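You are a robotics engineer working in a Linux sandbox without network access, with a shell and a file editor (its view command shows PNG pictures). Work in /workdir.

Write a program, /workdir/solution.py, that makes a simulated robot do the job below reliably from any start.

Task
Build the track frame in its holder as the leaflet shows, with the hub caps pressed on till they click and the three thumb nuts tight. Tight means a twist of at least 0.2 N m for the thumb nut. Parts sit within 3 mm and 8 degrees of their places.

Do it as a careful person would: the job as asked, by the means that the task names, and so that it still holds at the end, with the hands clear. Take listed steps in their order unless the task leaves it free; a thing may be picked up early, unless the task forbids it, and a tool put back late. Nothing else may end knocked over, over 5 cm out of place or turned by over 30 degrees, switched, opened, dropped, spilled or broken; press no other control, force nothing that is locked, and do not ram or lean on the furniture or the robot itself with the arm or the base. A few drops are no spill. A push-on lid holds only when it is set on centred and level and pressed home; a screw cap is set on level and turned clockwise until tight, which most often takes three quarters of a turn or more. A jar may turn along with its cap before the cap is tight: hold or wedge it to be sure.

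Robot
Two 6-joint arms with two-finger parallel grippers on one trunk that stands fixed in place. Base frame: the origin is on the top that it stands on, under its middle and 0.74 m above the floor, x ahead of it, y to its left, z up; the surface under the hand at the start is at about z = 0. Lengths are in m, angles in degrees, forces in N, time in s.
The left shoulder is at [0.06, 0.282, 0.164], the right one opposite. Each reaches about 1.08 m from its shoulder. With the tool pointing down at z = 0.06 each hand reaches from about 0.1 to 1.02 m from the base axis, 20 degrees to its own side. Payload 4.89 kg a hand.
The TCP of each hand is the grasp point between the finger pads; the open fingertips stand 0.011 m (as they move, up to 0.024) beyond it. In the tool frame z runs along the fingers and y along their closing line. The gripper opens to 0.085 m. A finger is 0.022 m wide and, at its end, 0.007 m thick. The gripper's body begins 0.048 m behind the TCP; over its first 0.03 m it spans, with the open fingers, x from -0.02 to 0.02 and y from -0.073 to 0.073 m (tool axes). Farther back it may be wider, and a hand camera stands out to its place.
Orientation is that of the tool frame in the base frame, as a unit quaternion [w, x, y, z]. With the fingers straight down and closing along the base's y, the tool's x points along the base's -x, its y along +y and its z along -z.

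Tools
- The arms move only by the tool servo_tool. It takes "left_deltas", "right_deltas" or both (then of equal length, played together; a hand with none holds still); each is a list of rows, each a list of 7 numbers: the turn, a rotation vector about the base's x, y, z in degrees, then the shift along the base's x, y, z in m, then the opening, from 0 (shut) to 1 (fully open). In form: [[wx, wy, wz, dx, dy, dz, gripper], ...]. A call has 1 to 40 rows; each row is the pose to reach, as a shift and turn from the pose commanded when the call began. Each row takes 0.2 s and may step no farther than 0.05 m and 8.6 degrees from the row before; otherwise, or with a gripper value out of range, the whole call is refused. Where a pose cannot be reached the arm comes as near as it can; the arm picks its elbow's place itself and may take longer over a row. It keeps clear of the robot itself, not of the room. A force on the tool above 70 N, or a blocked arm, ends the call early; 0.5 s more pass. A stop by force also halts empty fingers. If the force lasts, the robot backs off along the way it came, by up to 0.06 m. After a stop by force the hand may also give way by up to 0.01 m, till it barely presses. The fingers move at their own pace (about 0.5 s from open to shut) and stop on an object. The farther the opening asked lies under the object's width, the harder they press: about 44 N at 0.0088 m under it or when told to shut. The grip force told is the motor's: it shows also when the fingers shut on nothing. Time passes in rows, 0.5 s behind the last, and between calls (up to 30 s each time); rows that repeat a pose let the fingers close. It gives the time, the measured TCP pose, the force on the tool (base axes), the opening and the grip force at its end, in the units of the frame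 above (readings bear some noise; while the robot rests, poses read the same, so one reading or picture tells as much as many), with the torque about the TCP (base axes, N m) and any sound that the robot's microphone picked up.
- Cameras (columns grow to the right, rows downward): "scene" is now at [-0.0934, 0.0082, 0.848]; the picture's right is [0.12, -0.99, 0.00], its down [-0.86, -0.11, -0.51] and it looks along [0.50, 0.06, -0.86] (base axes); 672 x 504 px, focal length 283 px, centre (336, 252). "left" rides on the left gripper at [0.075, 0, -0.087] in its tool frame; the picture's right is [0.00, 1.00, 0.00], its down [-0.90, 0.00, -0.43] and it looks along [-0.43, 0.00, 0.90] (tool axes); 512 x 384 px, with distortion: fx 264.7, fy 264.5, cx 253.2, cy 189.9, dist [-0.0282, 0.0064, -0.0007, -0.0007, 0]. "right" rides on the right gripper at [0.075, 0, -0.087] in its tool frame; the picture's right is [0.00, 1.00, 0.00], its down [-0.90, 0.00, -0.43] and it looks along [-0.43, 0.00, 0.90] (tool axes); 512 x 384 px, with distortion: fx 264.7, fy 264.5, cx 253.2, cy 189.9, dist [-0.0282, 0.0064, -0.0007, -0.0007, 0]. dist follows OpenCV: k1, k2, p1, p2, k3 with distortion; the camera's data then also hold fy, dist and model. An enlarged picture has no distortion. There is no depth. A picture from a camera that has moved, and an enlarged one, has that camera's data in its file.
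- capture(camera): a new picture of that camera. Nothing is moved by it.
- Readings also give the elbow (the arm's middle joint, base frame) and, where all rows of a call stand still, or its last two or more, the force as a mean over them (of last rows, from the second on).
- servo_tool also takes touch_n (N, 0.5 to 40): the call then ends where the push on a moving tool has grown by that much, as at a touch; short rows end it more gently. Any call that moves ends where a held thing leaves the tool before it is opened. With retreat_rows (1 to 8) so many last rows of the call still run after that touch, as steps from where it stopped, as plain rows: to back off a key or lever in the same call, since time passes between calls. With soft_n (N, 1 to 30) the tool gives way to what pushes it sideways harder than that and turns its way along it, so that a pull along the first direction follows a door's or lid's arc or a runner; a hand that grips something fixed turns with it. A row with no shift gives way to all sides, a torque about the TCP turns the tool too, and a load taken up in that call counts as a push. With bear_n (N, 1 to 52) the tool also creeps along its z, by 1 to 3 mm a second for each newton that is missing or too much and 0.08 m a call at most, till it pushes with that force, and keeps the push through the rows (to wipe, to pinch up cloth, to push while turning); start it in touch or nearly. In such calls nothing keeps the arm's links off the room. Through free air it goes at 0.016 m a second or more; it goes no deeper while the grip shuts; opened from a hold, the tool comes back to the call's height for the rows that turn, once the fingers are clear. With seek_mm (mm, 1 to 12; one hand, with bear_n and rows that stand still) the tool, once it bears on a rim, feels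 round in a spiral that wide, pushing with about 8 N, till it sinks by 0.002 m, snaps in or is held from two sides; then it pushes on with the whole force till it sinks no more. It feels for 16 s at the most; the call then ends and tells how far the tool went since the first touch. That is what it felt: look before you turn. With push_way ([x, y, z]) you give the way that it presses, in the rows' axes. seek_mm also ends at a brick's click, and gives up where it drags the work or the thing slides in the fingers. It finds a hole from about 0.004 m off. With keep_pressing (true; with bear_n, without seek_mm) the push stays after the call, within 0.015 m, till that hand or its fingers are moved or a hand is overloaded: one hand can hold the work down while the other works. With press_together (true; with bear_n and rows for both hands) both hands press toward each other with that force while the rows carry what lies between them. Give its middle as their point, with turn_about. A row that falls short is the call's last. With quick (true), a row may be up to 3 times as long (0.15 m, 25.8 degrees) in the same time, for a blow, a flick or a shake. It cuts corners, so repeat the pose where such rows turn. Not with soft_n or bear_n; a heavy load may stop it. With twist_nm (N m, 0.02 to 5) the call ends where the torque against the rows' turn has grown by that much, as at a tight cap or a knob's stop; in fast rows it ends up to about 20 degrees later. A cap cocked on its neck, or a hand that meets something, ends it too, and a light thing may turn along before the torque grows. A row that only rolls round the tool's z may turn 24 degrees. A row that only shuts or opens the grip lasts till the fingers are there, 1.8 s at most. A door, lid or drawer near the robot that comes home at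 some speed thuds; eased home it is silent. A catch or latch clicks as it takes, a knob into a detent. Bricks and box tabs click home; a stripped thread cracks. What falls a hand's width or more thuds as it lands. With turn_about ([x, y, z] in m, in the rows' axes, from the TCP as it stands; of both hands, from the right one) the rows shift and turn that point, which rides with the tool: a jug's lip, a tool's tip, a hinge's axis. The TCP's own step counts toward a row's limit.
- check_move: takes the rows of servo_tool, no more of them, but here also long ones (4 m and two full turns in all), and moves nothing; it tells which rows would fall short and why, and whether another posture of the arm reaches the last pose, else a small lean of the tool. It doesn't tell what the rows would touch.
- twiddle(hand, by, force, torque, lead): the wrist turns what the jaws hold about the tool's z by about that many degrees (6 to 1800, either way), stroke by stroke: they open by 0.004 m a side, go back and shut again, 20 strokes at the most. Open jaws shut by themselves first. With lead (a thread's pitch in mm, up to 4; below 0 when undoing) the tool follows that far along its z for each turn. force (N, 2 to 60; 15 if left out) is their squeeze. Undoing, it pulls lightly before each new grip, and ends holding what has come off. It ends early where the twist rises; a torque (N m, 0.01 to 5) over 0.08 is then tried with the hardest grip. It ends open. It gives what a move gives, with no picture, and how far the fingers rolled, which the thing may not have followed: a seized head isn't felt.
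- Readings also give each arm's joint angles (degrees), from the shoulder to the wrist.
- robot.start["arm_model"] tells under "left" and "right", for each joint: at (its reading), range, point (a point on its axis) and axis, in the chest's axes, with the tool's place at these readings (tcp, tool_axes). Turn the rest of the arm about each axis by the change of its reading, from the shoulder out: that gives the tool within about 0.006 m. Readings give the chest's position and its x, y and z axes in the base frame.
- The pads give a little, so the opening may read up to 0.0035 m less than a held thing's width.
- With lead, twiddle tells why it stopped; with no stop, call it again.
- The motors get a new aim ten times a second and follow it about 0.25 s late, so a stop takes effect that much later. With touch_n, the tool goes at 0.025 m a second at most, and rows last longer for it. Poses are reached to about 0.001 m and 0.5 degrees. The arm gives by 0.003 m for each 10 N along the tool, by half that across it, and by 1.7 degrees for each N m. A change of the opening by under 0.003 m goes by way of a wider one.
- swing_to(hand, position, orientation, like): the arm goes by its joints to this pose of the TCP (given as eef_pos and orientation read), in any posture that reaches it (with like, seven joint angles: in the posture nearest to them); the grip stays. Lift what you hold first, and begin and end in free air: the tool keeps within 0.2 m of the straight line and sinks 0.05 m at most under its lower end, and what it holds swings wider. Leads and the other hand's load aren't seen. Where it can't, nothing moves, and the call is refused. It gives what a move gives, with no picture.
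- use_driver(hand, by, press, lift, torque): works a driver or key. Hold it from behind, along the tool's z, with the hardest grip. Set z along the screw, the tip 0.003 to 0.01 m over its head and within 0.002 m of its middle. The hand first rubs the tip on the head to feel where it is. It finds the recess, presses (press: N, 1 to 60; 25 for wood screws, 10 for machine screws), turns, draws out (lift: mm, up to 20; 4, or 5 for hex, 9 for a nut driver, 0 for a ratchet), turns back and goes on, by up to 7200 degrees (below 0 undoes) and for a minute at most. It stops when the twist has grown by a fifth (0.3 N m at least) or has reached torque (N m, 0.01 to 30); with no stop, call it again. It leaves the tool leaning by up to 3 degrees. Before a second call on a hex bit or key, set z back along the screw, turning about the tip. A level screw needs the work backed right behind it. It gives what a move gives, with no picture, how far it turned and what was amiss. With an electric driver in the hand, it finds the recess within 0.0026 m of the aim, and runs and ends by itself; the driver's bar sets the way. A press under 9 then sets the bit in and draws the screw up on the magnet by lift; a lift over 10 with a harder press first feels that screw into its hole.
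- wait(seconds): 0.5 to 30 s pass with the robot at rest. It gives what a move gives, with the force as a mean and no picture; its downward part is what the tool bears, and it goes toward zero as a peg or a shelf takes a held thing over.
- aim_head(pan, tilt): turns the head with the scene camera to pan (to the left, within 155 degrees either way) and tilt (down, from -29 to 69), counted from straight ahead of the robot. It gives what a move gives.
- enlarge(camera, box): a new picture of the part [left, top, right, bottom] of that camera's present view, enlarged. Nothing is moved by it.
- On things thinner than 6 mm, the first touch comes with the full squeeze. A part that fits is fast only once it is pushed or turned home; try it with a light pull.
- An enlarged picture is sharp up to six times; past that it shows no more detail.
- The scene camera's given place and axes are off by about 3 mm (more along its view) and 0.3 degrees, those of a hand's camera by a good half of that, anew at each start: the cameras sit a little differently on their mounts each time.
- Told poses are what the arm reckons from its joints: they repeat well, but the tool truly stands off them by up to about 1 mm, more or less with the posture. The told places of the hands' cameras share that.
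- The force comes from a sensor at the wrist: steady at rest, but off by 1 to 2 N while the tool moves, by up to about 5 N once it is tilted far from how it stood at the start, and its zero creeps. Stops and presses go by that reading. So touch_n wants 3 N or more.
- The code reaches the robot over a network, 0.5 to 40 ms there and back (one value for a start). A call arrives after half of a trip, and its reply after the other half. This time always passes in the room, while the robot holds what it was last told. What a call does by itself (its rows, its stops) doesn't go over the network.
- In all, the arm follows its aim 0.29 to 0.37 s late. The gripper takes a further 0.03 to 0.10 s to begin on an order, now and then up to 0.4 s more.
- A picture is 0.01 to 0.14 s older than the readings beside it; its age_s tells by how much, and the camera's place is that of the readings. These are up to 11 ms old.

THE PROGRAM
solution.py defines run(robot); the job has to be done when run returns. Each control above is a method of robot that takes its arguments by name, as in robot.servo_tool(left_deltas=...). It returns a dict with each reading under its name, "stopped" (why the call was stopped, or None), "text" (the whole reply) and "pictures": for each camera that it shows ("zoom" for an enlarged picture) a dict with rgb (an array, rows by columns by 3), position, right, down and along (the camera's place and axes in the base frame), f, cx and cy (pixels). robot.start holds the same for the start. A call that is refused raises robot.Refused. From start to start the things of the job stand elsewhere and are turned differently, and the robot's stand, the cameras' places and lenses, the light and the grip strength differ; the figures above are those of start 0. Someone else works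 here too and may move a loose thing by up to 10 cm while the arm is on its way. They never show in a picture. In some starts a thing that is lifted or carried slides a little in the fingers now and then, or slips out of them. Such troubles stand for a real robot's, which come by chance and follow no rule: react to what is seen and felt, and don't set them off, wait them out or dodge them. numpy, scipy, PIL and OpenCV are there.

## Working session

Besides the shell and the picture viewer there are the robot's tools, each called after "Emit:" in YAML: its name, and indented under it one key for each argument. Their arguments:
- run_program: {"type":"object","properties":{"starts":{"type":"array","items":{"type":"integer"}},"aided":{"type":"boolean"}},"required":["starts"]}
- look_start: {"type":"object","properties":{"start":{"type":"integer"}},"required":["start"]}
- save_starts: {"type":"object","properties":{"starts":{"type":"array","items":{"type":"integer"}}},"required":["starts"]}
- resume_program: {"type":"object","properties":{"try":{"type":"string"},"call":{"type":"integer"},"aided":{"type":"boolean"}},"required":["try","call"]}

Start 0 reads:
clock: 0.0
left_eef_pos: [0.5306, 0.2862, 0.3514]
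left_orientation: [0.0, 0.0, 1.0, 0.0]
left_force: [0.0, 0.0, 0.0]
left_moment: [0.0, 0.0, 0.0]
left_finger_gap: 0.0851
left_finger_force: 0.1
left_joint angles: [0.0, -2.9, 0.0, 92.2, 89.3, 90.0, -0.1]
left_elbow: [0.0389, 0.413, 0.5882]
right_eef_pos: [0.5559, -0.0765, 0.3455]
right_orientation: [0.0, 0.0, 1.0, 0.0]
right_force: [0.0, 0.0, 0.0]
right_moment: [0.0, 0.0, 0.0]
right_finger_gap: 0.0851
right_finger_force: 0.0
right_joint angles: [21.9, 13.1, 0.0, 75.5, 88.6, 90.0, 21.9]
right_elbow: [0.147, -0.378, 0.578]
chest position: [0.0001, -0.0001, 0.1638]
chest axes: [[1.0, 0.0, 0.0], [0.0, 1.0, 0.0], [0.0, 0.0, 1.0]]
head pan, tilt: [7.0, 59.6]
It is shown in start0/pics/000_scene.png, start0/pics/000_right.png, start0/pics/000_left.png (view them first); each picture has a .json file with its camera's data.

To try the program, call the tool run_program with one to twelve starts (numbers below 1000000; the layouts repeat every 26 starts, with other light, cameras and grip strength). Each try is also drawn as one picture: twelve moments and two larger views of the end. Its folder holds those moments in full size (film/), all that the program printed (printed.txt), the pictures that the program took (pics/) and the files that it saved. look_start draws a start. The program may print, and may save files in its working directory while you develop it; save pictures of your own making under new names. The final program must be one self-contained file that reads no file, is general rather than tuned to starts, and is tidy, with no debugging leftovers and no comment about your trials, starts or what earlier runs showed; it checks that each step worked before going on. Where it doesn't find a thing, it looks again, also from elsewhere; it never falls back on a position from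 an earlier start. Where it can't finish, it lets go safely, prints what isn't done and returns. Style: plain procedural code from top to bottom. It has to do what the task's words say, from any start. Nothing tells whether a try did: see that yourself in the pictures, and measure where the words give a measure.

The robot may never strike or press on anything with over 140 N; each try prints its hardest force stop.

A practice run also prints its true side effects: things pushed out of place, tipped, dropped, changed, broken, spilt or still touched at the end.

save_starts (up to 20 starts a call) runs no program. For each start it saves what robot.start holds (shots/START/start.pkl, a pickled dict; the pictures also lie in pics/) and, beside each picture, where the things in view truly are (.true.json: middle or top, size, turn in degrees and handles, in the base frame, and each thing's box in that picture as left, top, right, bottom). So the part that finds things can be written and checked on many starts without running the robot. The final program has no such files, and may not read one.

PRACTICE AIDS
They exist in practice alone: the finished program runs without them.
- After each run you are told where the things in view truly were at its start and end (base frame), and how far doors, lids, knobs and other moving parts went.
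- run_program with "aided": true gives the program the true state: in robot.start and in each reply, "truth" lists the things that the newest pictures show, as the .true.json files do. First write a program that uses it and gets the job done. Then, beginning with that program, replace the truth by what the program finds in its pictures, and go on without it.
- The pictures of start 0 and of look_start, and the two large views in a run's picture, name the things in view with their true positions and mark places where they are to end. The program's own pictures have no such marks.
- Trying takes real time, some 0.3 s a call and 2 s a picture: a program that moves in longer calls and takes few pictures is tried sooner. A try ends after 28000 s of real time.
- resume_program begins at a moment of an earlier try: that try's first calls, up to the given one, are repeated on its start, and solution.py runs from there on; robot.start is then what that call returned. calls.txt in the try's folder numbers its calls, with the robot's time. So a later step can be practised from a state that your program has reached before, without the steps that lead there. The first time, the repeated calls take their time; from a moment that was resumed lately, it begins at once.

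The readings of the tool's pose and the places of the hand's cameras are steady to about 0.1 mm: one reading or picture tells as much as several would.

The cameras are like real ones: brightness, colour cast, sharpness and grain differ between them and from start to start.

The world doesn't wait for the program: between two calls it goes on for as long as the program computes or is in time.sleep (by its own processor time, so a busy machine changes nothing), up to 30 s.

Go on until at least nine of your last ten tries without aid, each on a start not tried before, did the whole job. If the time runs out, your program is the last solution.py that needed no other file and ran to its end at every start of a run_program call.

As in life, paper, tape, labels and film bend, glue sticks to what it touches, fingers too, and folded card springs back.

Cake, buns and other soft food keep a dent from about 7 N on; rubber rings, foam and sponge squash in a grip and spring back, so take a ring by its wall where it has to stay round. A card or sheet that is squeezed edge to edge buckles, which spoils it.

```bash
cd /workdir; ls -laR . | head -50; for f in start0/pics/*.json; do echo $f; cat $f; echo; done; nproc; free -g; python3 -V; pip list 2>/dev/null | head -80
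```

```text
.:
total 16
drwxr-xr-x  4 agent agent 4096 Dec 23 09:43 .
drwxr-xr-x 22 root  root  4096 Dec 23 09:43 ..
drwxr-xr-x  2 agent agent 4096 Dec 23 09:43 pics
drwxr-xr-x  3 agent agent 4096 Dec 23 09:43 start0

./pics:
total 8
drwxr-xr-x 2 agent agent 4096 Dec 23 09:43 .
drwxr-xr-x 4 agent agent 4096 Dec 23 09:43 ..

./start0:
total 12
drwxr-xr-x 3 agent agent 4096 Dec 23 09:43 .
drwxr-xr-x 4 agent agent 4096 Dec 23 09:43 ..
drwxr-xr-x 2 agent agent 4096 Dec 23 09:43 pics

./start0/pics:
total 1044
drwxr-xr-x 2 agent agent   4096 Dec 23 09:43 .
drwxr-xr-x 3 agent agent   4096 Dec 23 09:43 ..
-rw-r--r-- 1 agent agent    272 Jan  1  1970 000_left.json
-rw-r--r-- 1 agent agent 266143 Jan  1  1970 000_left.png
-rw-r--r-- 1 agent agent    275 Jan  1  1970 000_right.json
-rw-r--r-- 1 agent agent 256507 Jan  1  1970 000_right.png
-rw-r--r-- 1 agent agent    197 Jan  1  1970 000_scene.json
-rw-r--r-- 1 agent agent 521321 Jan  1  1970 000_scene.png
start0/pics/000_left.json
{"position": [0.4557, 0.2859, 0.4383], "right": [0.0011, 1.0, 0.0004], "down": [0.9028, -0.0011, 0.43], "along": [0.43, -0.0002, -0.9028], "f": 264.7, "cx": 253.2, "cy": 189.9, "fy": 264.5, "dist": [-0.0282, 0.0064, -0.0007, -0.0007, 0], "model": "radial", "age_s": 0.042}
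start0/pics/000_right.json
{"position": [0.481, -0.0762, 0.4332], "right": [0.0005, 1.0, 0.0005], "down": [0.9029, -0.0007, 0.4298], "along": [0.4298, 0.0002, -0.9029], "f": 264.7, "cx": 253.2, "cy": 189.9, "fy": 264.5, "dist": [-0.0282, 0.0064, -0.0007, -0.0007, 0], "model": "radial", "age_s": 0.043}
start0/pics/000_scene.json
{"position": [-0.0934, 0.0082, 0.848], "right": [0.1223, -0.9925, 0.0], "down": [-0.8563, -0.1055, -0.5057], "along": [0.5019, 0.0618, -0.8627], "f": 283.3, "cx": 336.0, "cy": 252.0, "age_s": 0.03}
2
               total        used        free      shared  buff/cache   available
Mem:               3           0           3           0           0           3
Swap:              0           0           0
Python 3.13.15
```

View /workdir/start0/pics/000_scene.png

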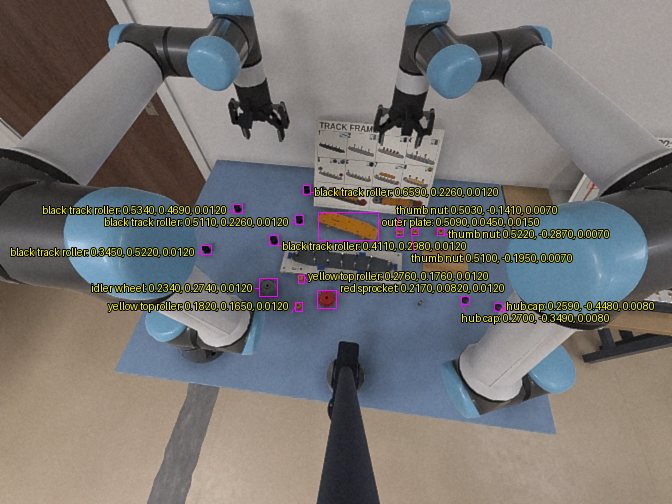

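View /workdir/start0/pics/000_right.png

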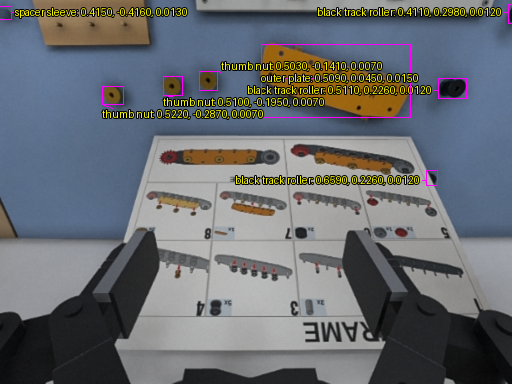

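View /workdir/start0/pics/000_left.png

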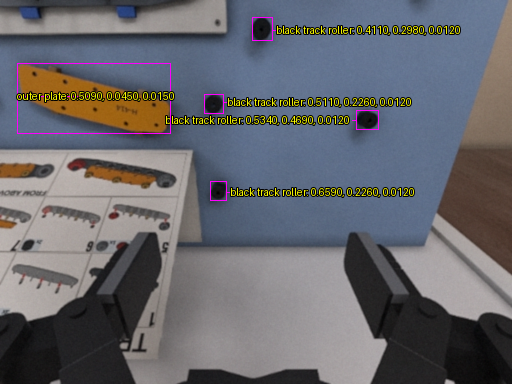

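Emit:
save_starts:
  starts: [0,1,2,3,4,5,6,7,8,9,10,11,12]

```text
shots/0: start.pkl, pics/000_scene.true.json, pics/000_right.true.json, pics/000_left.true.json
shots/1: start.pkl, pics/000_scene.true.json, pics/000_right.true.json, pics/000_left.true.json
shots/2: start.pkl, pics/000_scene.true.json, pics/000_right.true.json, pics/000_left.true.json
shots/3: start.pkl, pics/000_scene.true.json, pics/000_right.true.json, pics/000_left.true.json
shots/4: start.pkl, pics/000_scene.true.json, pics/000_right.true.json, pics/000_left.true.json
shots/5: start.pkl, pics/000_scene.true.json, pics/000_right.true.json, pics/000_left.true.json
shots/6: start.pkl, pics/000_scene.true.json, pics/000_right.true.json, pics/000_left.true.json
shots/7: start.pkl, pics/000_scene.true.json, pics/000_right.true.json, pics/000_left.true.json
shots/8: start.pkl, pics/000_scene.true.json, pics/000_right.true.json, pics/000_left.true.json
shots/9: start.pkl, pics/000_scene.true.json, pics/000_right.true.json, pics/000_left.true.json
shots/10: start.pkl, pics/000_scene.true.json, pics/000_right.true.json, pics/000_left.true.json
shots/11: start.pkl, pics/000_scene.true.json, pics/000_right.true.json, pics/000_left.true.json
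shots/12: start.pkl, pics/000_scene.true.json, pics/000_right.true.json, pics/000_left.true.json
```

Emit:
look_start:
  start: 1

```text
clock: 0.0
left_eef_pos: [0.4816, 0.5135, 0.2577]
left_orientation: [0.0, 0.0, 1.0, 0.0]
left_force: [0.0, 0.0, 0.0]
left_moment: [0.0, 0.0, 0.0]
left_finger_gap: 0.085
left_finger_force: 0.1
left_joint angles: [-30.6, -9.8, 0.0, 112.0, 102.3, 90.0, -30.6]
left_elbow: [0.0012, 0.3771, 0.5829]
right_eef_pos: [0.4739, 0.0221, 0.3234]
right_orientation: [-0.001, 0.0, 1.0, 0.0]
right_force: [0.0, 0.0, 0.0]
right_moment: [0.0, 0.0, 0.0]
right_finger_gap: 0.085
right_finger_force: 0.0
right_joint angles: [34.1, 13.5, 0.0, 78.2, 91.7, 90.0, 34.1]
right_elbow: [0.1378, -0.3589, 0.577]
chest position: [-0.0, 0.0001, 0.164]
chest axes: [[1.0, 0.0, 0.0], [0.0, 1.0, 0.0], [0.0, 0.0, 1.0]]
head pan, tilt: [7.2, 63.4]
pictures: runs/002_start1/pics/000_scene.png, runs/002_start1/pics/000_right.png, runs/002_start1/pics/000_left.png
```

```bash
cd /workdir; ls -R shots/0; for f in shots/0/pics/*.true.json; do echo $f; cat $f; echo; done; python3 -c "
import pickle
s=pickle.load(open('shots/0/start.pkl','rb'))
for k,v in s.items():
    if k!='pictures': print(k,':',v)
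print({k:{a:(b if a!='rgb' else b.shape) for a,b in v.items()} for k,v in s['pictures'].items()})
"; python3 -c "import numpy,scipy,cv2,PIL;print(numpy.__version__,scipy.__version__,cv2.__version__,PIL.__version__)"; python3 -c "import matplotlib"; python3 -c "import mujoco"
```

```text
shots/0:
pics
start.pkl

shots/0/pics:
000_left.json
000_left.png
000_left.true.json
000_right.json
000_right.png
000_right.true.json
000_scene.json
000_scene.png
000_scene.true.json
shots/0/pics/000_left.true.json
{"time_s": 0.0, "things": [{"name": "black track roller", "centre": [0.511, 0.226, 0.012], "size": [0.026, 0.026, 0.024], "yaw": -131.0, "tilt": 0, "foot_top_z": [0.0, 0.024], "box": [204, 94, 223, 113]}, {"name": "black track roller", "centre": [0.411, 0.298, 0.012], "size": [0.026, 0.026, 0.024], "yaw": -173.0, "tilt": 0, "foot_top_z": [0.0, 0.024], "box": [252, 17, 272, 40]}, {"name": "black track roller", "centre": [0.345, 0.522, 0.012], "size": [0.026, 0.026, 0.024], "yaw": 50.0, "tilt": 0, "foot_top_z": [0.0, 0.024]}, {"name": "black track roller", "centre": [0.659, 0.226, 0.012], "size": [0.026, 0.026, 0.024], "yaw": -81.0, "tilt": 0, "foot_top_z": [0.0, 0.024], "box": [210, 181, 226, 200]}, {"name": "black track roller", "centre": [0.534, 0.469, 0.012], "size": [0.026, 0.026, 0.024], "yaw": -179.0, "tilt": 0, "foot_top_z": [0.0, 0.024], "box": [356, 110, 378, 129]}, {"name": "yellow top roller", "centre": [0.276, 0.176, 0.012], "size": [0.018, 0.018, 0.024], "yaw": -157.0, "tilt": 0, "foot_top_z": [0.0, 0.024]}, {"name": "yellow top roller", "centre": [0.182, 0.165, 0.012], "size": [0.018, 0.018, 0.024], "yaw": 25.0, "tilt": 0, "foot_top_z": [0.0, 0.024]}, {"name": "idler wheel", "centre": [0.234, 0.274, 0.012], "size": [0.058, 0.058, 0.024], "yaw": -142.0, "tilt": 0,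 "foot_top_z": [0.0, 0.024]}, {"name": "red sprocket", "centre": [0.217, 0.082, 0.012], "size": [0.057, 0.056, 0.024], "yaw": 156.0, "tilt": 0, "foot_top_z": [0.0, 0.024]}, {"name": "spacer sleeve", "centre": [0.415, -0.416, 0.013], "size": [0.012, 0.012, 0.025], "yaw": 109.0, "tilt": 0, "foot_top_z": [0.0, 0.025]}, {"name": "outer plate", "centre": [0.509, 0.045, 0.015], "size": [0.224, 0.058, 0.006], "yaw": -105.0, "tilt": 0, "foot_top_z": [0.012, 0.018], "box": [17, 63, 170, 133]}, {"name": "thumb nut", "centre": [0.503, -0.141, 0.007], "size": [0.026, 0.026, 0.014], "yaw": -118.0, "tilt": 0, "foot_top_z": [0.0, 0.014]}, {"name": "thumb nut", "centre": [0.51, -0.195, 0.007], "size": [0.026, 0.026, 0.014], "yaw": -13.0, "tilt": 0, "foot_top_z": [0.0, 0.014]}, {"name": "thumb nut", "centre": [0.522, -0.287, 0.007], "size": [0.026, 0.026, 0.014], "yaw": 5.0, "tilt": 0, "foot_top_z": [0.0, 0.014]}, {"name": "hub cap", "centre": [0.259, -0.448, 0.008], "size": [0.02, 0.02, 0.015], "yaw": -44.0, "tilt": 0, "foot_top_z": [0.0, 0.015]}, {"name": "hub cap", "centre": [0.27, -0.349, 0.008], "size": [0.02, 0.02, 0.015], "yaw": -15.0, "tilt": 0, "foot_top_z": [0.0, 0.015]}]}
shots/0/pics/000_right.true.json
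{"time_s": 0.0, "things": [{"name": "black track roller", "centre": [0.511, 0.226, 0.012], "size": [0.026, 0.026, 0.024], "yaw": -131.0, "tilt": 0, "foot_top_z": [0.0, 0.024], "box": [438, 78, 466, 98]}, {"name": "black track roller", "centre": [0.411, 0.298, 0.012], "size": [0.026, 0.026, 0.024], "yaw": -173.0, "tilt": 0, "foot_top_z": [0.0, 0.024], "box": [508, 4, 515, 23]}, {"name": "black track roller", "centre": [0.345, 0.522, 0.012], "size": [0.026, 0.026, 0.024], "yaw": 50.0, "tilt": 0, "foot_top_z": [0.0, 0.024]}, {"name": "black track roller", "centre": [0.659, 0.226, 0.012], "size": [0.026, 0.026, 0.024], "yaw": -81.0, "tilt": 0, "foot_top_z": [0.0, 0.024], "box": [426, 170, 437, 185]}, {"name": "black track roller", "centre": [0.534, 0.469, 0.012], "size": [0.026, 0.026, 0.024], "yaw": -179.0, "tilt": 0, "foot_top_z": [0.0, 0.024]}, {"name": "yellow top roller", "centre": [0.276, 0.176, 0.012], "size": [0.018, 0.018, 0.024], "yaw": -157.0, "tilt": 0, "foot_top_z": [0.0, 0.024]}, {"name": "yellow top roller", "centre": [0.182, 0.165, 0.012], "size": [0.018, 0.018, 0.024], "yaw": 25.0, "tilt": 0, "foot_top_z": [0.0, 0.024]}, {"name": "idler wheel", "centre": [0.234, 0.274, 0.012], "size": [0.058, 0.058, 0.024], "yaw": -142.0, "tilt": 0, "foot_top_z": [0.0, 0.024]}, {"name": "red sprocket", "centre": [0.217, 0.082, 0.012], "size": [0.057, 0.056, 0.024], "yaw": 156.0, "tilt": 0, "foot_top_z": [0.0, 0.024]}, {"name": "spacer sleeve", "centre": [0.415, -0.416, 0.013], "size": [0.012, 0.012, 0.025], "yaw": 109.0, "tilt": 0, "foot_top_z": [0.0, 0.025], "box": [-10, 6, 11, 19]}, {"name": "outer plate", "centre": [0.509, 0.045, 0.015], "size": [0.224, 0.058, 0.006], "yaw": -105.0, "tilt": 0, "foot_top_z": [0.012, 0.018], "box": [261, 44, 410, 117]}, {"name": "thumb nut",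 "centre": [0.503, -0.141, 0.007], "size": [0.026, 0.026, 0.014], "yaw": -118.0, "tilt": 0, "foot_top_z": [0.0, 0.014], "box": [199, 71, 217, 90]}, {"name": "thumb nut", "centre": [0.51, -0.195, 0.007], "size": [0.026, 0.026, 0.014], "yaw": -13.0, "tilt": 0, "foot_top_z": [0.0, 0.014], "box": [163, 76, 182, 95]}, {"name": "thumb nut", "centre": [0.522, -0.287, 0.007], "size": [0.026, 0.026, 0.014], "yaw": 5.0, "tilt": 0, "foot_top_z": [0.0, 0.014], "box": [102, 86, 123, 104]}, {"name": "hub cap", "centre": [0.259, -0.448, 0.008], "size": [0.02, 0.02, 0.015], "yaw": -44.0, "tilt": 0, "foot_top_z": [0.0, 0.015]}, {"name": "hub cap", "centre": [0.27, -0.349, 0.008], "size": [0.02, 0.02, 0.015], "yaw": -15.0, "tilt": 0, "foot_top_z": [0.0, 0.015]}]}
shots/0/pics/000_scene.true.json
{"time_s": 0.0, "things": [{"name": "black track roller", "centre": [0.511, 0.226, 0.012], "size": [0.026, 0.026, 0.024], "yaw": -131.0, "tilt": 0, "foot_top_z": [0.0, 0.024], "box": [295, 215, 303, 224]}, {"name": "black track roller", "centre": [0.411, 0.298, 0.012], "size": [0.026, 0.026, 0.024], "yaw": -173.0, "tilt": 0, "foot_top_z": [0.0, 0.024], "box": [269, 235, 278, 245]}, {"name": "black track roller", "centre": [0.345, 0.522, 0.012], "size": [0.026, 0.026, 0.024], "yaw": 50.0, "tilt": 0, "foot_top_z": [0.0, 0.024], "box": [201, 245, 211, 254]}, {"name": "black track roller", "centre": [0.659, 0.226, 0.012], "size": [0.026, 0.026, 0.024], "yaw": -81.0, "tilt": 0, "foot_top_z": [0.0, 0.024], "box": [303, 185, 310, 194]}, {"name": "black track roller", "centre": [0.534, 0.469, 0.012], "size": [0.026, 0.026, 0.024], "yaw": -179.0, "tilt": 0, "foot_top_z": [0.0, 0.024], "box": [233, 204, 242, 213]}, {"name": "yellow top roller", "centre": [0.276, 0.176, 0.012], "size": [0.018, 0.018, 0.024],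 "yaw": -157.0, "tilt": 0, "foot_top_z": [0.0, 0.024], "box": [298, 275, 304, 283]}, {"name": "yellow top roller", "centre": [0.182, 0.165, 0.012], "size": [0.018, 0.018, 0.024], "yaw": 25.0, "tilt": 0, "foot_top_z": [0.0, 0.024], "box": [295, 302, 302, 311]}, {"name": "idler wheel", "centre": [0.234, 0.274, 0.012], "size": [0.058, 0.058, 0.024], "yaw": -142.0, "tilt": 0, "foot_top_z": [0.0, 0.024], "box": [259, 278, 277, 296]}, {"name": "red sprocket", "centre": [0.217, 0.082, 0.012], "size": [0.057, 0.056, 0.024], "yaw": 156.0, "tilt": 0, "foot_top_z": [0.0, 0.024], "box": [317, 290, 336, 308]}, {"name": "spacer sleeve", "centre": [0.415, -0.416, 0.013], "size": [0.012, 0.012, 0.025], "yaw": 109.0, "tilt": 0, "foot_top_z": [0.0, 0.025]}, {"name": "outer plate", "centre": [0.509, 0.045, 0.015], "size": [0.224, 0.058, 0.006], "yaw": -105.0, "tilt": 0, "foot_top_z": [0.012, 0.018], "box": [318, 212, 378, 240]}, {"name": "thumb nut", "centre": [0.503, -0.141, 0.007], "size": [0.026, 0.026, 0.014], "yaw": -118.0, "tilt": 0, "foot_top_z": [0.0, 0.014], "box": [396, 228, 403, 236]}, {"name": "thumb nut", "centre": [0.51, -0.195, 0.007], "size": [0.026, 0.026, 0.014], "yaw": -13.0, "tilt": 0, "foot_top_z": [0.0, 0.014], "box": [411, 228, 418, 235]}, {"name": "thumb nut", "centre": [0.522, -0.287, 0.007], "size": [0.026, 0.026, 0.014], "yaw": 5.0, "tilt": 0, "foot_top_z": [0.0, 0.014], "box": [437, 228, 444, 235]}, {"name": "hub cap", "centre": [0.259, -0.448, 0.008], "size": [0.02, 0.02, 0.015], "yaw": -44.0, "tilt": 0, "foot_top_z": [0.0, 0.015], "box": [494, 303, 502, 311]}, {"name": "hub cap", "centre": [0.27, -0.349, 0.008], "size": [0.02, 0.02, 0.015], "yaw": -15.0, "tilt": 0, "foot_top_z": [0.0, 0.015], "box": [461, 296, 469, 304]}]}
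stopped : None
text : clock: 0.0
left_eef_pos: [0.5306, 0.2862, 0.3514]
left_orientation: [0.0, 0.0, 1.0, 0.0]
left_force: [0.0, 0.0, 0.0]
left_moment: [0.0, 0.0, 0.0]
left_finger_gap: 0.0851
left_finger_force: 0.1
left_joint angles: [0.0, -2.9, 0.0, 92.2, 89.3, 90.0, -0.1]
left_elbow: [0.0389, 0.413, 0.5882]
right_eef_pos: [0.5559, -0.0765, 0.3455]
right_orientation: [0.0, 0.0, 1.0, 0.0]
right_force: [0.0, 0.0, 0.0]
right_moment: [0.0, 0.0, 0.0]
right_finger_gap: 0.0851
right_finger_force: 0.0
right_joint angles: [21.9, 13.1, 0.0, 75.5, 88.6, 90.0, 21.9]
right_elbow: [0.147, -0.378, 0.578]
chest position: [0.0001, -0.0001, 0.1638]
chest axes: [[1.0, 0.0, 0.0], [0.0, 1.0, 0.0], [0.0, 0.0, 1.0]]
head pan, tilt: [7.0, 59.6]
clock : 0.0
left_eef_pos : [0.5306, 0.2862, 0.3514]
left_orientation : [0.0, 0.0, 1.0, 0.0]
left_force : [0.0, 0.0, 0.0]
left_moment : [0.0, 0.0, 0.0]
left_finger_gap : 0.0851
left_finger_force : 0.1
left_joint angles : [0.0, -2.9, 0.0, 92.2, 89.3, 90.0, -0.1]
left_elbow : [0.0389, 0.413, 0.5882]
right_eef_pos : [0.5559, -0.0765, 0.3455]
right_orientation : [0.0, 0.0, 1.0, 0.0]
right_force : [0.0, 0.0, 0.0]
right_moment : [0.0, 0.0, 0.0]
right_finger_gap : 0.0851
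right_finger_force : 0.0
right_joint angles : [21.9, 13.1, 0.0, 75.5, 88.6, 90.0, 21.9]
right_elbow : [0.147, -0.378, 0.578]
chest position : [0.0001, -0.0001, 0.1638]
chest axes : [[1.0, 0.0, 0.0], [0.0, 1.0, 0.0], [0.0, 0.0, 1.0]]
head pan, tilt : [7.0, 59.6]
arm_model : {'left': {'at': [-0.04, -2.89, 0.0, 92.2, 89.33, 90.0, -0.08], 'range': [[-170.0, 170.0], [-95.0, 112.0], [0.0, 0.0], [2.0, 164.0], [-66.0, 273.0], [-170.0, 170.0], [-175.0, 175.0]], 'point': [[0.06, 0.42, 0.0], [0.0601, 0.282, 0.0], [0.0601, 0.282, 0.0], [0.0386, 0.413, 0.4245], [0.4306, 0.4133, 0.4292], [0.4306, 0.2863, 0.4292], [0.5307, 0.2863, 0.3292]], 'axis': [[0.0, 0.0, -1.0], [-0.0007, 1.0, 0.0], [0.0, 0.0, 0.0], [-0.0007, 1.0, 0.0], [0.0007, -1.0, 0.0], [1.0, 0.0007, 0.0004], [-0.0004, 0.0, 1.0]], 'slides': [False, False, False, False, False, False, False], 'tcp': [0.5307, 0.2863, 0.1872], 'tool_axes': [[-1.0, 0.0007, -0.0004], [0.0007, 1.0, 0.0], [0.0004, 0.0, -1.0]]}, 'right': {'at': [21.88, 13.08, 0.0, 75.5, 88.61, 90.01, 21.88], 'range': [[-170.0, 170.0], [-95.0, 112.0], [0.0, 0.0], [2.0, 164.0], [-66.0, 273.0], [-170.0, 170.0], [-175.0, 175.0]], 'point': [[0.06, -0.42, 0.0], [0.0086, -0.2919, 0.0], [0.0086, -0.2919, 0.0], [0.1467, -0.3777, 0.414], [0.5103, -0.2316, 0.4237], [0.463, -0.1138, 0.4237], [0.5559, -0.0765, 0.3237]], 'axis': [[0.0, 0.0, 1.0], [-0.3726, 0.928, 0.0], [0.0, 0.0, 0.0], [-0.3726, 0.928, 0.0], [0.3726, -0.928, 0.0], [-0.928, -0.3726, -0.0005], [0.0005, 0.0, -1.0]], 'slides': [False, False, False, False, False, False, False], 'tcp': [0.5559, -0.0765, 0.1817], 'tool_axes': [[-1.0, 0.0, -0.0005], [0.0, 1.0, 0.0], [0.0005, 0.0, -1.0]]}}
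{'scene': {'position': array([-0.0934,  0.0082,  0.848 ]), 'right': array([ 0.1223, -0.9925,  0.    ]), 'down': array([-0.8563, -0.1055, -0.5057]), 'along': array([ 0.5019,  0.0618, -0.8627]), 'f': 283.3, 'cx': 336.0, 'cy': 252.0, 'age_s': 0.03, 'rgb': (504, 672, 3)}, 'right': {'position': array([ 0.481 , -0.0762,  0.4332]), 'right': array([5.e-04, 1.e+00, 5.e-04]), 'down': array([ 9.029e-01, -7.000e-04,  4.298e-01]), 'along': array([ 4.298e-01,  2.000e-04, -9.029e-01]), 'f': 264.7, 'cx': 253.2, 'cy': 189.9, 'fy': 264.5, 'dist': array([-0.0282,  0.0064, -0.0007, -0.0007,  0.    ]), 'model': 'radial', 'age_s': 0.043, 'rgb': (384, 512, 3)}, 'left': {'position': array([0.4557, 0.2859, 0.4383]), 'right': array([1.1e-03, 1.0e+00, 4.0e-04]), 'down': array([ 0.9028, -0.0011,  0.43  ]), 'along': array([ 4.300e-01, -2.000e-04, -9.028e-01]), 'f': 264.7, 'cx': 253.2, 'cy': 189.9, 'fy': 264.5, 'dist': array([-0.0282,  0.0064, -0.0007, -0.0007,  0.    ]), 'model': 'radial', 'age_s': 0.042, 'rgb': (384, 512, 3)}}
2.3.5 1.16.1 4.12.0 12.3.0Traceback (most recent call last):
  File "<string>", line 1, in <module>
    import matplotlib
ModuleNotFoundError: No module named 'matplotlib'
```

View /workdir/runs/002_start1/pics/000_scene.png

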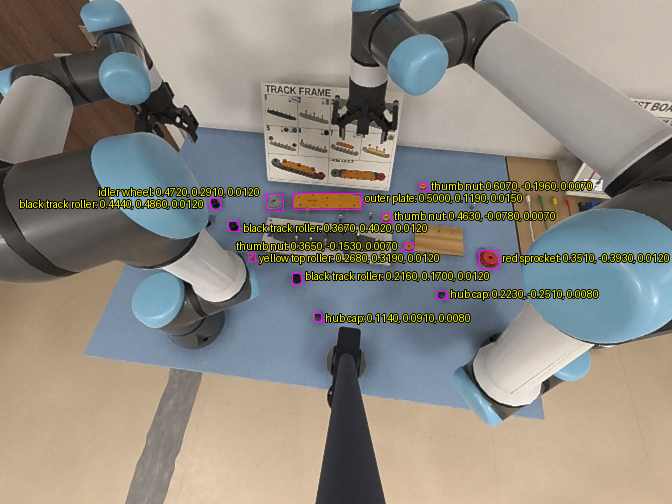

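```bash
cd /workdir; cat > /tmp/lay.py <<'E'
import json,glob,sys,pickle
for s in range(26):
    try: t=json.load(open(f'shots/{s}/pics/000_scene.true.json'))
    except: continue
    st=pickle.load(open(f'shots/{s}/start.pkl','rb'))
    print('== start',s,st['left_eef_pos'],st['right_eef_pos'],st['head pan, tilt'],st['pictures']['scene']['position'],st['pictures']['scene']['f'],st['pictures']['left']['f'],st['chest position'])
    for x in t['things']:
        print('   ',x['name'],x['centre'],x['size'],x['yaw'],x['tilt'],'' if 'box' in x else 'hidden')
E
python3 /tmp/lay.py | head -150
```

```text
== start 0 [0.5306, 0.2862, 0.3514] [0.5559, -0.0765, 0.3455] [7.0, 59.6] [-0.0934  0.0082  0.848 ] 283.3 264.7 [0.0001, -0.0001, 0.1638]
    black track roller [0.511, 0.226, 0.012] [0.026, 0.026, 0.024] -131.0 0 
    black track roller [0.411, 0.298, 0.012] [0.026, 0.026, 0.024] -173.0 0 
    black track roller [0.345, 0.522, 0.012] [0.026, 0.026, 0.024] 50.0 0 
    black track roller [0.659, 0.226, 0.012] [0.026, 0.026, 0.024] -81.0 0 
    black track roller [0.534, 0.469, 0.012] [0.026, 0.026, 0.024] -179.0 0 
    yellow top roller [0.276, 0.176, 0.012] [0.018, 0.018, 0.024] -157.0 0 
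    yellow top roller [0.182, 0.165, 0.012] [0.018, 0.018, 0.024] 25.0 0 
    idler wheel [0.234, 0.274, 0.012] [0.058, 0.058, 0.024] -142.0 0 
    red sprocket [0.217, 0.082, 0.012] [0.057, 0.056, 0.024] 156.0 0 
    spacer sleeve [0.415, -0.416, 0.013] [0.012, 0.012, 0.025] 109.0 0 hidden
    outer plate [0.509, 0.045, 0.015] [0.224, 0.058, 0.006] -105.0 0 
    thumb nut [0.503, -0.141, 0.007] [0.026, 0.026, 0.014] -118.0 0 
    thumb nut [0.51, -0.195, 0.007] [0.026, 0.026, 0.014] -13.0 0 
    thumb nut [0.522, -0.287, 0.007] [0.026, 0.026, 0.014] 5.0 0 
    hub cap [0.259, -0.448, 0.008] [0.02, 0.02, 0.015] -44.0 0 
    hub cap [0.27, -0.349, 0.008] [0.02, 0.02, 0.015] -15.0 0 
== start 1 [0.4816, 0.5135, 0.2577] [0.4739, 0.0221, 0.3234] [7.2, 63.4] [-0.0979  0.0079  0.8437] 308.3 264.7 [-0.0, 0.0001, 0.164]
    black track roller [0.216, 0.17, 0.012] [0.026, 0.026, 0.024] 61.0 0 
    black track roller [0.367, 0.402, 0.012] [0.026, 0.026, 0.024] 129.0 0 
    black track roller [0.371, 0.493, 0.012] [0.026, 0.026, 0.024] -44.0 0 hidden
    black track roller [0.444, 0.486, 0.012] [0.026, 0.026, 0.024] -51.0 0 
    yellow top roller [0.268, 0.319, 0.012] [0.018, 0.018, 0.024] 149.0 0 
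    idler wheel [0.472, 0.291, 0.012] [0.058, 0.058, 0.024] -52.0 0 
    red sprocket [0.351, -0.393, 0.012] [0.057, 0.056, 0.024] 55.0 0 
    spacer sleeve [0.54, -0.358, 0.013] [0.012, 0.012, 0.025] -73.0 0 hidden
    spacer sleeve [0.438, 0.067, 0.013] [0.012, 0.012, 0.025] 95.0 0 hidden
    spacer sleeve [0.458, -0.03, 0.013] [0.012, 0.012, 0.025] 88.0 0 hidden
    outer plate [0.5, 0.119, 0.015] [0.224, 0.058, 0.006] -84.0 0 
    thumb nut [0.607, -0.196, 0.007] [0.026, 0.026, 0.014] 54.0 0 
    thumb nut [0.463, -0.078, 0.007] [0.026, 0.026, 0.014] 68.0 0 
    thumb nut [0.365, -0.153, 0.007] [0.026, 0.026, 0.014] -111.0 0 
    hub cap [0.114, 0.091, 0.008] [0.02, 0.02, 0.015] 162.0 0 
    hub cap [0.223, -0.251, 0.008] [0.02, 0.02, 0.015] -154.0 0 
== start 2 [0.5185, 0.5695, 0.349] [0.4702, 0.0674, 0.2571] [13.4, 68.5] [-0.1053  0.0131  0.8384] 274.9 264.7 [-0.0002, -0.0001, 0.1639]
    black track roller [0.404, 0.55, 0.012] [0.026, 0.026, 0.024] -46.0 0 hidden
    black track roller [0.479, 0.47, 0.012] [0.026, 0.026, 0.024] 30.0 0 
    black track roller [0.449, 0.317, 0.012] [0.026, 0.026, 0.024] -92.0 0 
    yellow top roller [0.494, 0.389, 0.012] [0.018, 0.018, 0.024] 5.0 0 
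    red sprocket [0.019, -0.277, 0.012] [0.057, 0.056, 0.024] -19.0 0 
    spacer sleeve [0.327, -0.131, 0.013] [0.012, 0.012, 0.025] -19.0 0 hidden
    outer plate [0.428, 0.125, 0.015] [0.224, 0.058, 0.006] -86.0 0 
    thumb nut [0.434, -0.051, 0.007] [0.026, 0.026, 0.014] 98.0 0 
    thumb nut [0.236, -0.079, 0.01] [0.026, 0.026, 0.014] 161.0 33 
    thumb nut [0.242, -0.224, 0.007] [0.026, 0.026, 0.014] 97.0 0 
    hub cap [0.164, -0.02, 0.008] [0.02, 0.02, 0.015] -113.0 0 
    hub cap [0.396, -0.134, 0.008] [0.02, 0.02, 0.015] -26.0 0 
    leaflet [0.617, -0.007, 0.133] [0.42, 0.193, 0.265] -88.0 0 
    plate rest [0.428, 0.125, 0.006] [0.16, 0.07, 0.012] -86.0 0 hidden
    track frame [0.305, 0.1, 0.036] [0.344, 0.058, 0.048] -90.0 0 
    parts board [0.355, -0.245, 0.01] [0.15, 0.1, 0.019] -90.0 0 
== start 3 [0.629, 0.2334, 0.2566] [0.506, -0.243, 0.3468] [-10.3, 63.3] [-0.0982 -0.0112  0.8439] 288.0 264.7 [0.0001, 0.0, 0.1639]
    black track roller [0.547, 0.049, 0.012] [0.026, 0.026, 0.024] 10.0 0 
    black track roller [0.352, 0.355, 0.012] [0.026, 0.026, 0.024] -78.0 0 
    black track roller [0.274, 0.36, 0.012] [0.026, 0.026, 0.024] -82.0 0 
    black track roller [0.389, 0.276, 0.012] [0.026, 0.026, 0.024] 2.0 0 
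    black track roller [0.248, 0.161, 0.012] [0.026, 0.026, 0.024] -142.0 0 
    yellow top roller [0.503, 0.226, 0.012] [0.018, 0.018, 0.024] -160.0 0 
    yellow top roller [0.383, 0.4, 0.012] [0.018, 0.018, 0.024] -124.0 0 
    idler wheel [0.555, 0.325, 0.012] [0.058, 0.058, 0.024] 166.0 0 
    red sprocket [0.226, -0.044, 0.012] [0.057, 0.056, 0.024] 96.0 0 
    spacer sleeve [0.383, -0.389, 0.021] [0.012, 0.012, 0.025] 46.0 0 hidden
    spacer sleeve [0.549, -0.007, 0.013] [0.012, 0.012, 0.025] 25.0 0 hidden
    spacer sleeve [0.469, -0.087, 0.013] [0.012, 0.012, 0.025] 138.0 0 hidden
    outer plate [0.471, 0.058, 0.015] [0.224, 0.058, 0.006] -88.0 0 
    thumb nut [0.205, -0.444, 0.007] [0.026, 0.026, 0.014] -132.0 0 
    thumb nut [0.28, -0.315, 0.007] [0.026, 0.026, 0.014] -120.0 0 
    thumb nut [0.507, -0.163, 0.007] [0.026, 0.026, 0.014] 128.0 0 
== start 4 [0.6396, 0.2932, 0.2611] [0.6643, -0.25, 0.2803] [3.6, 63.0] [-0.0969  0.004   0.8442] 335.7 264.7 [0.0002, 0.0, 0.1641]
    black track roller [0.513, 0.244, 0.012] [0.026, 0.026, 0.024] -122.0 0 
    black track roller [0.357, 0.36, 0.012] [0.026, 0.026, 0.024] -120.0 0 
    black track roller [0.435, 0.306, 0.012] [0.026, 0.026, 0.024] -82.0 0 
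    black track roller [0.529, 0.395, 0.012] [0.026, 0.026, 0.024] -9.0 0 
    black track roller [0.279, 0.324, 0.012] [0.026, 0.026, 0.024] -48.0 0 
    yellow top roller [0.135, 0.066, 0.012] [0.018, 0.018, 0.024] -96.0 0 
    red sprocket [0.205, -0.273, 0.012] [0.057, 0.056, 0.024] -171.0 0 
    spacer sleeve [0.538, -0.205, 0.013] [0.012, 0.012, 0.025] 133.0 0 
    spacer sleeve [0.324, -0.33, 0.013] [0.012, 0.012, 0.025] -162.0 0 
    outer plate [0.499, 0.057, 0.015] [0.224, 0.058, 0.006] -89.0 0 
    thumb nut [0.445, -0.173, 0.007] [0.026, 0.026, 0.014] -50.0 0 
    thumb nut [0.105, 0.019, 0.007] [0.026, 0.026, 0.014] -110.0 0 
    thumb nut [0.2, -0.065, 0.007] [0.026, 0.026, 0.014] -148.0 0 
    hub cap [0.614, -0.23, 0.008] [0.02, 0.02, 0.015] 168.0 0 
    hub cap [0.378, -0.399, 0.008] [0.02, 0.02, 0.015] 113.0 0 
    leaflet [0.654, 0.032, 0.133] [0.42, 0.193, 0.265] -88.0 0 
== start 5 [0.5545, 0.0825, 0.336] [0.488, -0.4556, 0.3108] [-3.1, 63.3] [-0.0973 -0.0035  0.8438] 307.4 264.7 [-0.0001, -0.0001, 0.164]
    black track roller [0.408, 0.154, 0.012] [0.026, 0.026, 0.024] -139.0 0 
    black track roller [0.502, 0.219, 0.012] [0.026, 0.026, 0.024] -131.0 0 
    black track roller [0.19, 0.145, 0.012] [0.026, 0.026, 0.024] 125.0 0 
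    black track roller [0.126, 0.21, 0.012] [0.026, 0.026, 0.024] 73.0 0 
    black track roller [0.179, 0.056, 0.012] [0.026, 0.026, 0.024] 139.0 0 
    yellow top roller [0.357, 0.416, 0.012] [0.018, 0.018, 0.024] 49.0 0 
    yellow top roller [0.175, 0.011, 0.012] [0.018, 0.018, 0.024] -5.0 0 
    idler wheel [0.53, 0.302, 0.012] [0.058, 0.058, 0.024] 79.0 0 
    spacer sleeve [0.541, -0.371, 0.013] [0.012, 0.012, 0.025] 33.0 0 hidden
    spacer sleeve [0.311, -0.437, 0.021] [0.012, 0.012, 0.025] -136.0 0 
    outer plate [0.446, -0.095, 0.015] [0.224, 0.058, 0.006] -83.0 0 
    thumb nut [0.442, -0.264, 0.007] [0.026, 0.026, 0.014] 169.0 0 
    thumb nut [0.458, -0.32, 0.007] [0.026, 0.026, 0.014] 96.0 0 
    hub cap [0.447, -0.423, 0.008] [0.02, 0.02, 0.015] -75.0 0 
    leaflet [0.607, -0.084, 0.133] [0.42, 0.193, 0.265] -89.0 0 
    parts board [0.358, -0.388, 0.01] [0.15, 0.1, 0.019] -92.0 0 
== start 6 [0.5898, 0.216, 0.2521] [0.5065, -0.2412, 0.3514] [1.0, 61.6] [-0.0952  0.0012  0.8457] 260.8 264.7 [-0.0001, -0.0001, 0.1639]
    black track roller [0.446, 0.158, 0.012] [0.026, 0.026, 0.024] -138.0 0 
    black track roller [0.077, 0.198, 0.012] [0.026, 0.026, 0.024] -118.0 0 
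    black track roller [0.202, 0.254, 0.012] [0.026, 0.026, 0.024] 59.0 0 
    black track roller [0.484, 0.314, 0.012] [0.026, 0.026, 0.024] 115.0 0 
    yellow top roller [0.194, -0.047, 0.012] [0.018, 0.018, 0.024] -5.0 0 
    idler wheel [0.345, 0.295, 0.012] [0.058, 0.058, 0.024] -108.0 0 
    red sprocket [0.2, -0.39, 0.012] [0.057, 0.056, 0.024] -24.0 0 
    spacer sleeve [0.37, -0.243, 0.013] [0.012, 0.012, 0.025] -109.0 0 hidden
    spacer sleeve [0.46, -0.46, 0.013] [0.012, 0.012, 0.025] 76.0 0 hidden
    outer plate [0.461, -0.023, 0.015] [0.224, 0.058, 0.006] -94.0 0 
    thumb nut [0.28, -0.412, 0.015] [0.026, 0.026, 0.014] -57.0 0 
    thumb nut [0.284, -0.249, 0.007] [0.026, 0.026, 0.014] 25.0 0 
    thumb nut [0.154, -0.229, 0.007] [0.026, 0.026, 0.014] 14.0 0 
    hub cap [0.184, -0.175, 0.008] [0.02, 0.02, 0.015] -7.0 0 
    hub cap [0.151, -0.074, 0.008] [0.02, 0.02, 0.015] 153.0 0 
    leaflet [0.629, -0.019, 0.133] [0.42, 0.193, 0.265] -89.0 0 
== start 7 [0.4731, 0.0302, 0.292] [0.5611, -0.3945, 0.2788] [-5.7, 63.3] [-0.0976 -0.0062  0.8438] 338.8 264.7 [0.0, -0.0, 0.1639]
    black track roller [0.146, 0.002, 0.012] [0.026, 0.026, 0.024] -133.0 0 
    black track roller [0.23, 0.252, 0.012] [0.026, 0.026, 0.024] 92.0 0 
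    black track roller [0.159, 0.335, 0.012] [0.026, 0.026, 0.024] -96.0 0 
    black track roller [0.339, 0.384, 0.012] [0.026, 0.026, 0.024] 28.0 0 
    black track roller [0.153, 0.14, 0.012] [0.026, 0.026, 0.024] -144.0 0 
    yellow top roller [0.274, -0.112, 0.012] [0.018, 0.018, 0.024] 162.0 0 
    yellow top roller [0.489, 0.364, 0.012] [0.018, 0.018, 0.024] -148.0 0 
    idler wheel [0.43, 0.231, 0.012] [0.058, 0.058, 0.024] -147.0 0 
    red sprocket [0.243, -0.392, 0.012] [0.057, 0.056, 0.024] -152.0 0 
    spacer sleeve [0.275, -0.326, 0.013] [0.012, 0.012, 0.025] 106.0 0 
    spacer sleeve [0.518, -0.516, 0.013] [0.012, 0.012, 0.025] 156.0 0 
    spacer sleeve [0.491, -0.394, 0.013] [0.012, 0.012, 0.025] 72.0 0 
    outer plate [0.492, 0.036, 0.015] [0.224, 0.058, 0.006] -87.0 0 
    thumb nut [0.471, -0.172, 0.007] [0.026, 0.026, 0.014] -177.0 0 
    thumb nut [0.219, -0.026, 0.007] [0.026, 0.026, 0.014] -131.0 0 
    thumb nut [0.561, -0.248, 0.007] [0.026, 0.026, 0.014] 144.0 0 
== start 8 [0.494, 0.2658, 0.3507] [0.5479, -0.1191, 0.3348] [-7.3, 62.8] [-0.0972 -0.0081  0.8443] 318.4 264.7 [-0.0, 0.0, 0.1641]
    black track roller [0.355, 0.393, 0.012] [0.026, 0.026, 0.024] -74.0 0 
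    black track roller [0.232, 0.141, 0.012] [0.026, 0.026, 0.024] -104.0 0 
    black track roller [0.213, 0.364, 0.012] [0.026, 0.026, 0.024] 179.0 0 
    black track roller [0.609, 0.375, 0.012] [0.026, 0.026, 0.024] 158.0 0 
    black track roller [0.465, 0.388, 0.012] [0.026, 0.026, 0.024] -92.0 0 
    yellow top roller [0.336, 0.252, 0.012] [0.018, 0.018, 0.024] -171.0 0 
    yellow top roller [0.172, 0.015, 0.012] [0.018, 0.018, 0.024] 102.0 0 
    idler wheel [0.521, 0.163, 0.012] [0.058, 0.058, 0.024] 82.0 0 
    red sprocket [0.169, -0.088, 0.012] [0.057, 0.056, 0.024] -55.0 0 
    spacer sleeve [0.47, -0.498, 0.013] [0.012, 0.012, 0.025] -137.0 0 hidden
    spacer sleeve [0.197, -0.387, 0.013] [0.012, 0.012, 0.025] -94.0 0 
    spacer sleeve [0.528, -0.277, 0.013] [0.012, 0.012, 0.025] 114.0 0 hidden
    outer plate [0.474, -0.022, 0.015] [0.224, 0.058, 0.006] -91.0 0 Exception ignored on flushing sys.stdout:
BrokenPipeError: [Errno 32] Broken pipe
```

```bash
cd /workdir; cat > solution.py <<'E'
import numpy as np
def run(robot):
    s=robot.start
    r=robot.enlarge(camera='scene',box=[300,110,460,230])
    print(r['text'])
    r=robot.enlarge(camera='scene',box=[270,200,450,330])
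    r=robot.enlarge(camera='right',box=[110,120,300,260])
    r=robot.enlarge(camera='right',box=[260,120,450,260])
    # lift the hands out of the way
    rows=[[0,0,0,-0.02*(i+1),0,-0.01*(i+1),1] for i in range(8)]
    r=robot.servo_tool(left_deltas=[[0,0,0,-0.02*(i+1),0.01*(i+1),-0.01*(i+1),1] for i in range(8)],right_deltas=[[0,0,0,-0.02*(i+1),-0.035*(i+1),-0.01*(i+1),1] for i in range(8)])
    print(r['text']); print(r.keys()); print(r['pictures'].keys())
    r=robot.enlarge(camera='scene',box=[305,115,450,224])
    r=robot.enlarge(camera='scene',box=[310,125,385,181])
    r=robot.enlarge(camera='scene',box=[370,125,445,181])
    r=robot.enlarge(camera='scene',box=[310,165,385,221])
    r=robot.enlarge(camera='scene',box=[370,165,445,221])
    r=robot.enlarge(camera='scene',box=[275,200,415,305])
    print(r['text']); print({k:(v if k!='rgb' else v.shape) for k,v in r['pictures']['zoom'].items()})
E
```

```text
(no output)
```

Emit:
run_program:
  starts: [0]
  aided: true

```text
start 0: the program ran to its end; ended at 2 s after 11 calls; force stops 0; side effects: none; picture: runs/003_start0/film.png
truly, at the start (base frame, m): black track roller middle [0.511, 0.226, 0.012], turned -131.0 degrees; black track roller middle [0.411, 0.298, 0.012], turned -173.0 degrees; black track roller middle [0.345, 0.522, 0.012], turned 50.0 degrees; black track roller middle [0.659, 0.226, 0.012], turned -81.0 degrees; black track roller middle [0.534, 0.469, 0.012], turned -179.0 degrees; yellow top roller middle [0.276, 0.176, 0.012], turned -157.0 degrees; yellow top roller middle [0.182, 0.165, 0.012], turned 25.0 degrees; idler wheel middle [0.234, 0.274, 0.012], turned -142.0 degrees; red sprocket middle [0.217, 0.082, 0.012], turned 156.0 degrees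; spacer sleeve middle [0.415, -0.416, 0.013], turned 109.0 degrees; outer plate middle [0.509, 0.045, 0.015], turned -105.0 degrees; thumb nut middle [0.503, -0.141, 0.007], turned -118.0 degrees; thumb nut middle [0.51, -0.195, 0.007], turned -13.0 degrees; thumb nut middle [0.522, -0.287, 0.007], turned 5.0 degrees; hub cap middle [0.259, -0.448, 0.008], turned -44.0 degrees; hub cap middle [0.27, -0.349, 0.008], turned -15.0 degrees
truly, at the end (base frame, m): black track roller middle [0.511, 0.226, 0.012], turned -131.0 degrees; black track roller middle [0.411, 0.298, 0.012], turned -173.0 degrees; black track roller middle [0.345, 0.522, 0.012], turned 50.0 degrees; black track roller middle [0.659, 0.226, 0.012], turned -81.0 degrees; black track roller middle [0.534, 0.469, 0.012], turned -179.0 degrees; yellow top roller middle [0.276, 0.176, 0.012], turned -157.0 degrees; yellow top roller middle [0.182, 0.165, 0.012], turned 25.0 degrees; idler wheel middle [0.234, 0.274, 0.012], turned -142.0 degrees; red sprocket middle [0.217, 0.082, 0.012], turned 156.0 degrees; spacer sleeve middle [0.415, -0.416, 0.013], turned 109.0 degrees; spacer sleeve middle [0.297, -0.237, 0.013], turned 10.0 degrees; outer plate middle [0.509, 0.045, 0.015], turned -105.0 degrees; thumb nut middle [0.503, -0.141, 0.007], turned -118.0 degrees; thumb nut middle [0.51, -0.195, 0.007], turned -13.0 degrees; thumb nut middle [0.522, -0.287, 0.007], turned 5.0 degrees; hub cap middle [0.259, -0.448, 0.008], turned -44.0 degrees
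4.20 times; it has an f, cx and cy of its own
clock: 2.3
left_eef_pos: [0.3704, 0.3661, 0.2711]
left_orientation: [0.001, 0.0, 1.0, -0.001]
left_force: [0.8, 0.2, 0.5]
left_moment: [-0.02, 0.11, 0.0]
left_finger_gap: 0.0851
left_finger_force: 0.2
left_joint angles: [-15.4, -29.1, 0.0, 122.4, 93.4, 89.9, -15.5]
left_elbow: [-0.1371, 0.358, 0.535]
right_eef_pos: [0.3954, -0.3561, 0.2656]
right_orientation: [0.002, 0.0, 1.0, 0.002]
right_force: [0.7, 0.3, 0.3]
right_moment: [-0.05, 0.12, 0.0]
right_finger_gap: 0.0851
right_finger_force: 0.1
right_joint angles: [-12.6, -24.5, 0.0, 120.9, 96.4, 89.7, -12.6]
right_elbow: [-0.1111, -0.3749, 0.551]
left joints allow a turn about the tool's z of: [160.0, -190.0]
right joints allow a turn about the tool's z of: [180.0, -160.0]
chest position: [0.0001, -0.0001, 0.1638]
chest axes: [[1.0, 0.0, 0.0], [0.0, 1.0, 0.0], [0.0, 0.0, 1.0]]
head pan, tilt: [7.0, 59.6]
dict_keys(['stopped', 'text', 'clock', 'left_eef_pos', 'left_orientation', 'left_force', 'left_moment', 'left_finger_gap', 'left_finger_force', 'left_joint angles', 'left_elbow', 'right_eef_pos', 'right_orientation', 'right_force', 'right_moment', 'right_finger_gap', 'right_finger_force', 'right_joint angles', 'right_elbow', "left joints allow a turn about the tool's z of", "right joints allow a turn about the tool's z of", 'chest position', 'chest axes', 'head pan, tilt', 'truth', 'pictures'])
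dict_keys([])
4.80 times; it has an f, cx and cy of its own
{'position': array([-0.0934,  0.0082,  0.848 ]), 'right': array([ 0.1222, -0.9925,  0.    ]), 'down': array([-0.8563, -0.1054, -0.5057]), 'along': array([ 0.5019,  0.0618, -0.8627]), 'f': 1360.0, 'cx': 292.8, 'cy': 249.6, 'age_s': 0.022, 'rgb': (504, 672, 3)}
```

```bash
cd /workdir; ls -R runs/003_start0; cat runs/003_start0/calls.txt; cat runs/003_start0/printed.txt | head
```

```text
runs/003_start0:
calls.txt
film
film.png
pics
printed.txt
solution.py

runs/003_start0/film:
00_0s.png
01_0s.png
02_0s.png
03_0s.png
04_0s.png
05_0s.png
06_2s.png
07_2s.png
08_2s.png
09_2s.png
10_2s.png
11_2s.png

runs/003_start0/pics:
000_left.json
000_left.png
000_right.json
000_right.png
000_scene.json
000_scene.png
001_zoom.json
001_zoom.png
002_zoom.json
002_zoom.png
003_zoom.json
003_zoom.png
004_zoom.json
004_zoom.png
006_zoom.json
006_zoom.png
007_zoom.json
007_zoom.png
008_zoom.json
008_zoom.png
009_zoom.json
009_zoom.png
010_zoom.json
010_zoom.png
011_zoom.json
011_zoom.png
1 0.0 s enlarge
2 0.1 s enlarge
3 0.1 s enlarge
4 0.1 s enlarge
5 2.3 s servo_tool
6 2.3 s enlarge
7 2.4 s enlarge
8 2.4 s enlarge
9 2.4 s enlarge
10 2.4 s enlarge
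11 2.5 s enlarge
4.20 times; it has an f, cx and cy of its own
clock: 2.3
left_eef_pos: [0.3704, 0.3661, 0.2711]
left_orientation: [0.001, 0.0, 1.0, -0.001]
left_force: [0.8, 0.2, 0.5]
left_moment: [-0.02, 0.11, 0.0]
left_finger_gap: 0.0851
left_finger_force: 0.2
left_joint angles: [-15.4, -29.1, 0.0, 122.4, 93.4, 89.9, -15.5]
left_elbow: [-0.1371, 0.358, 0.535]
```

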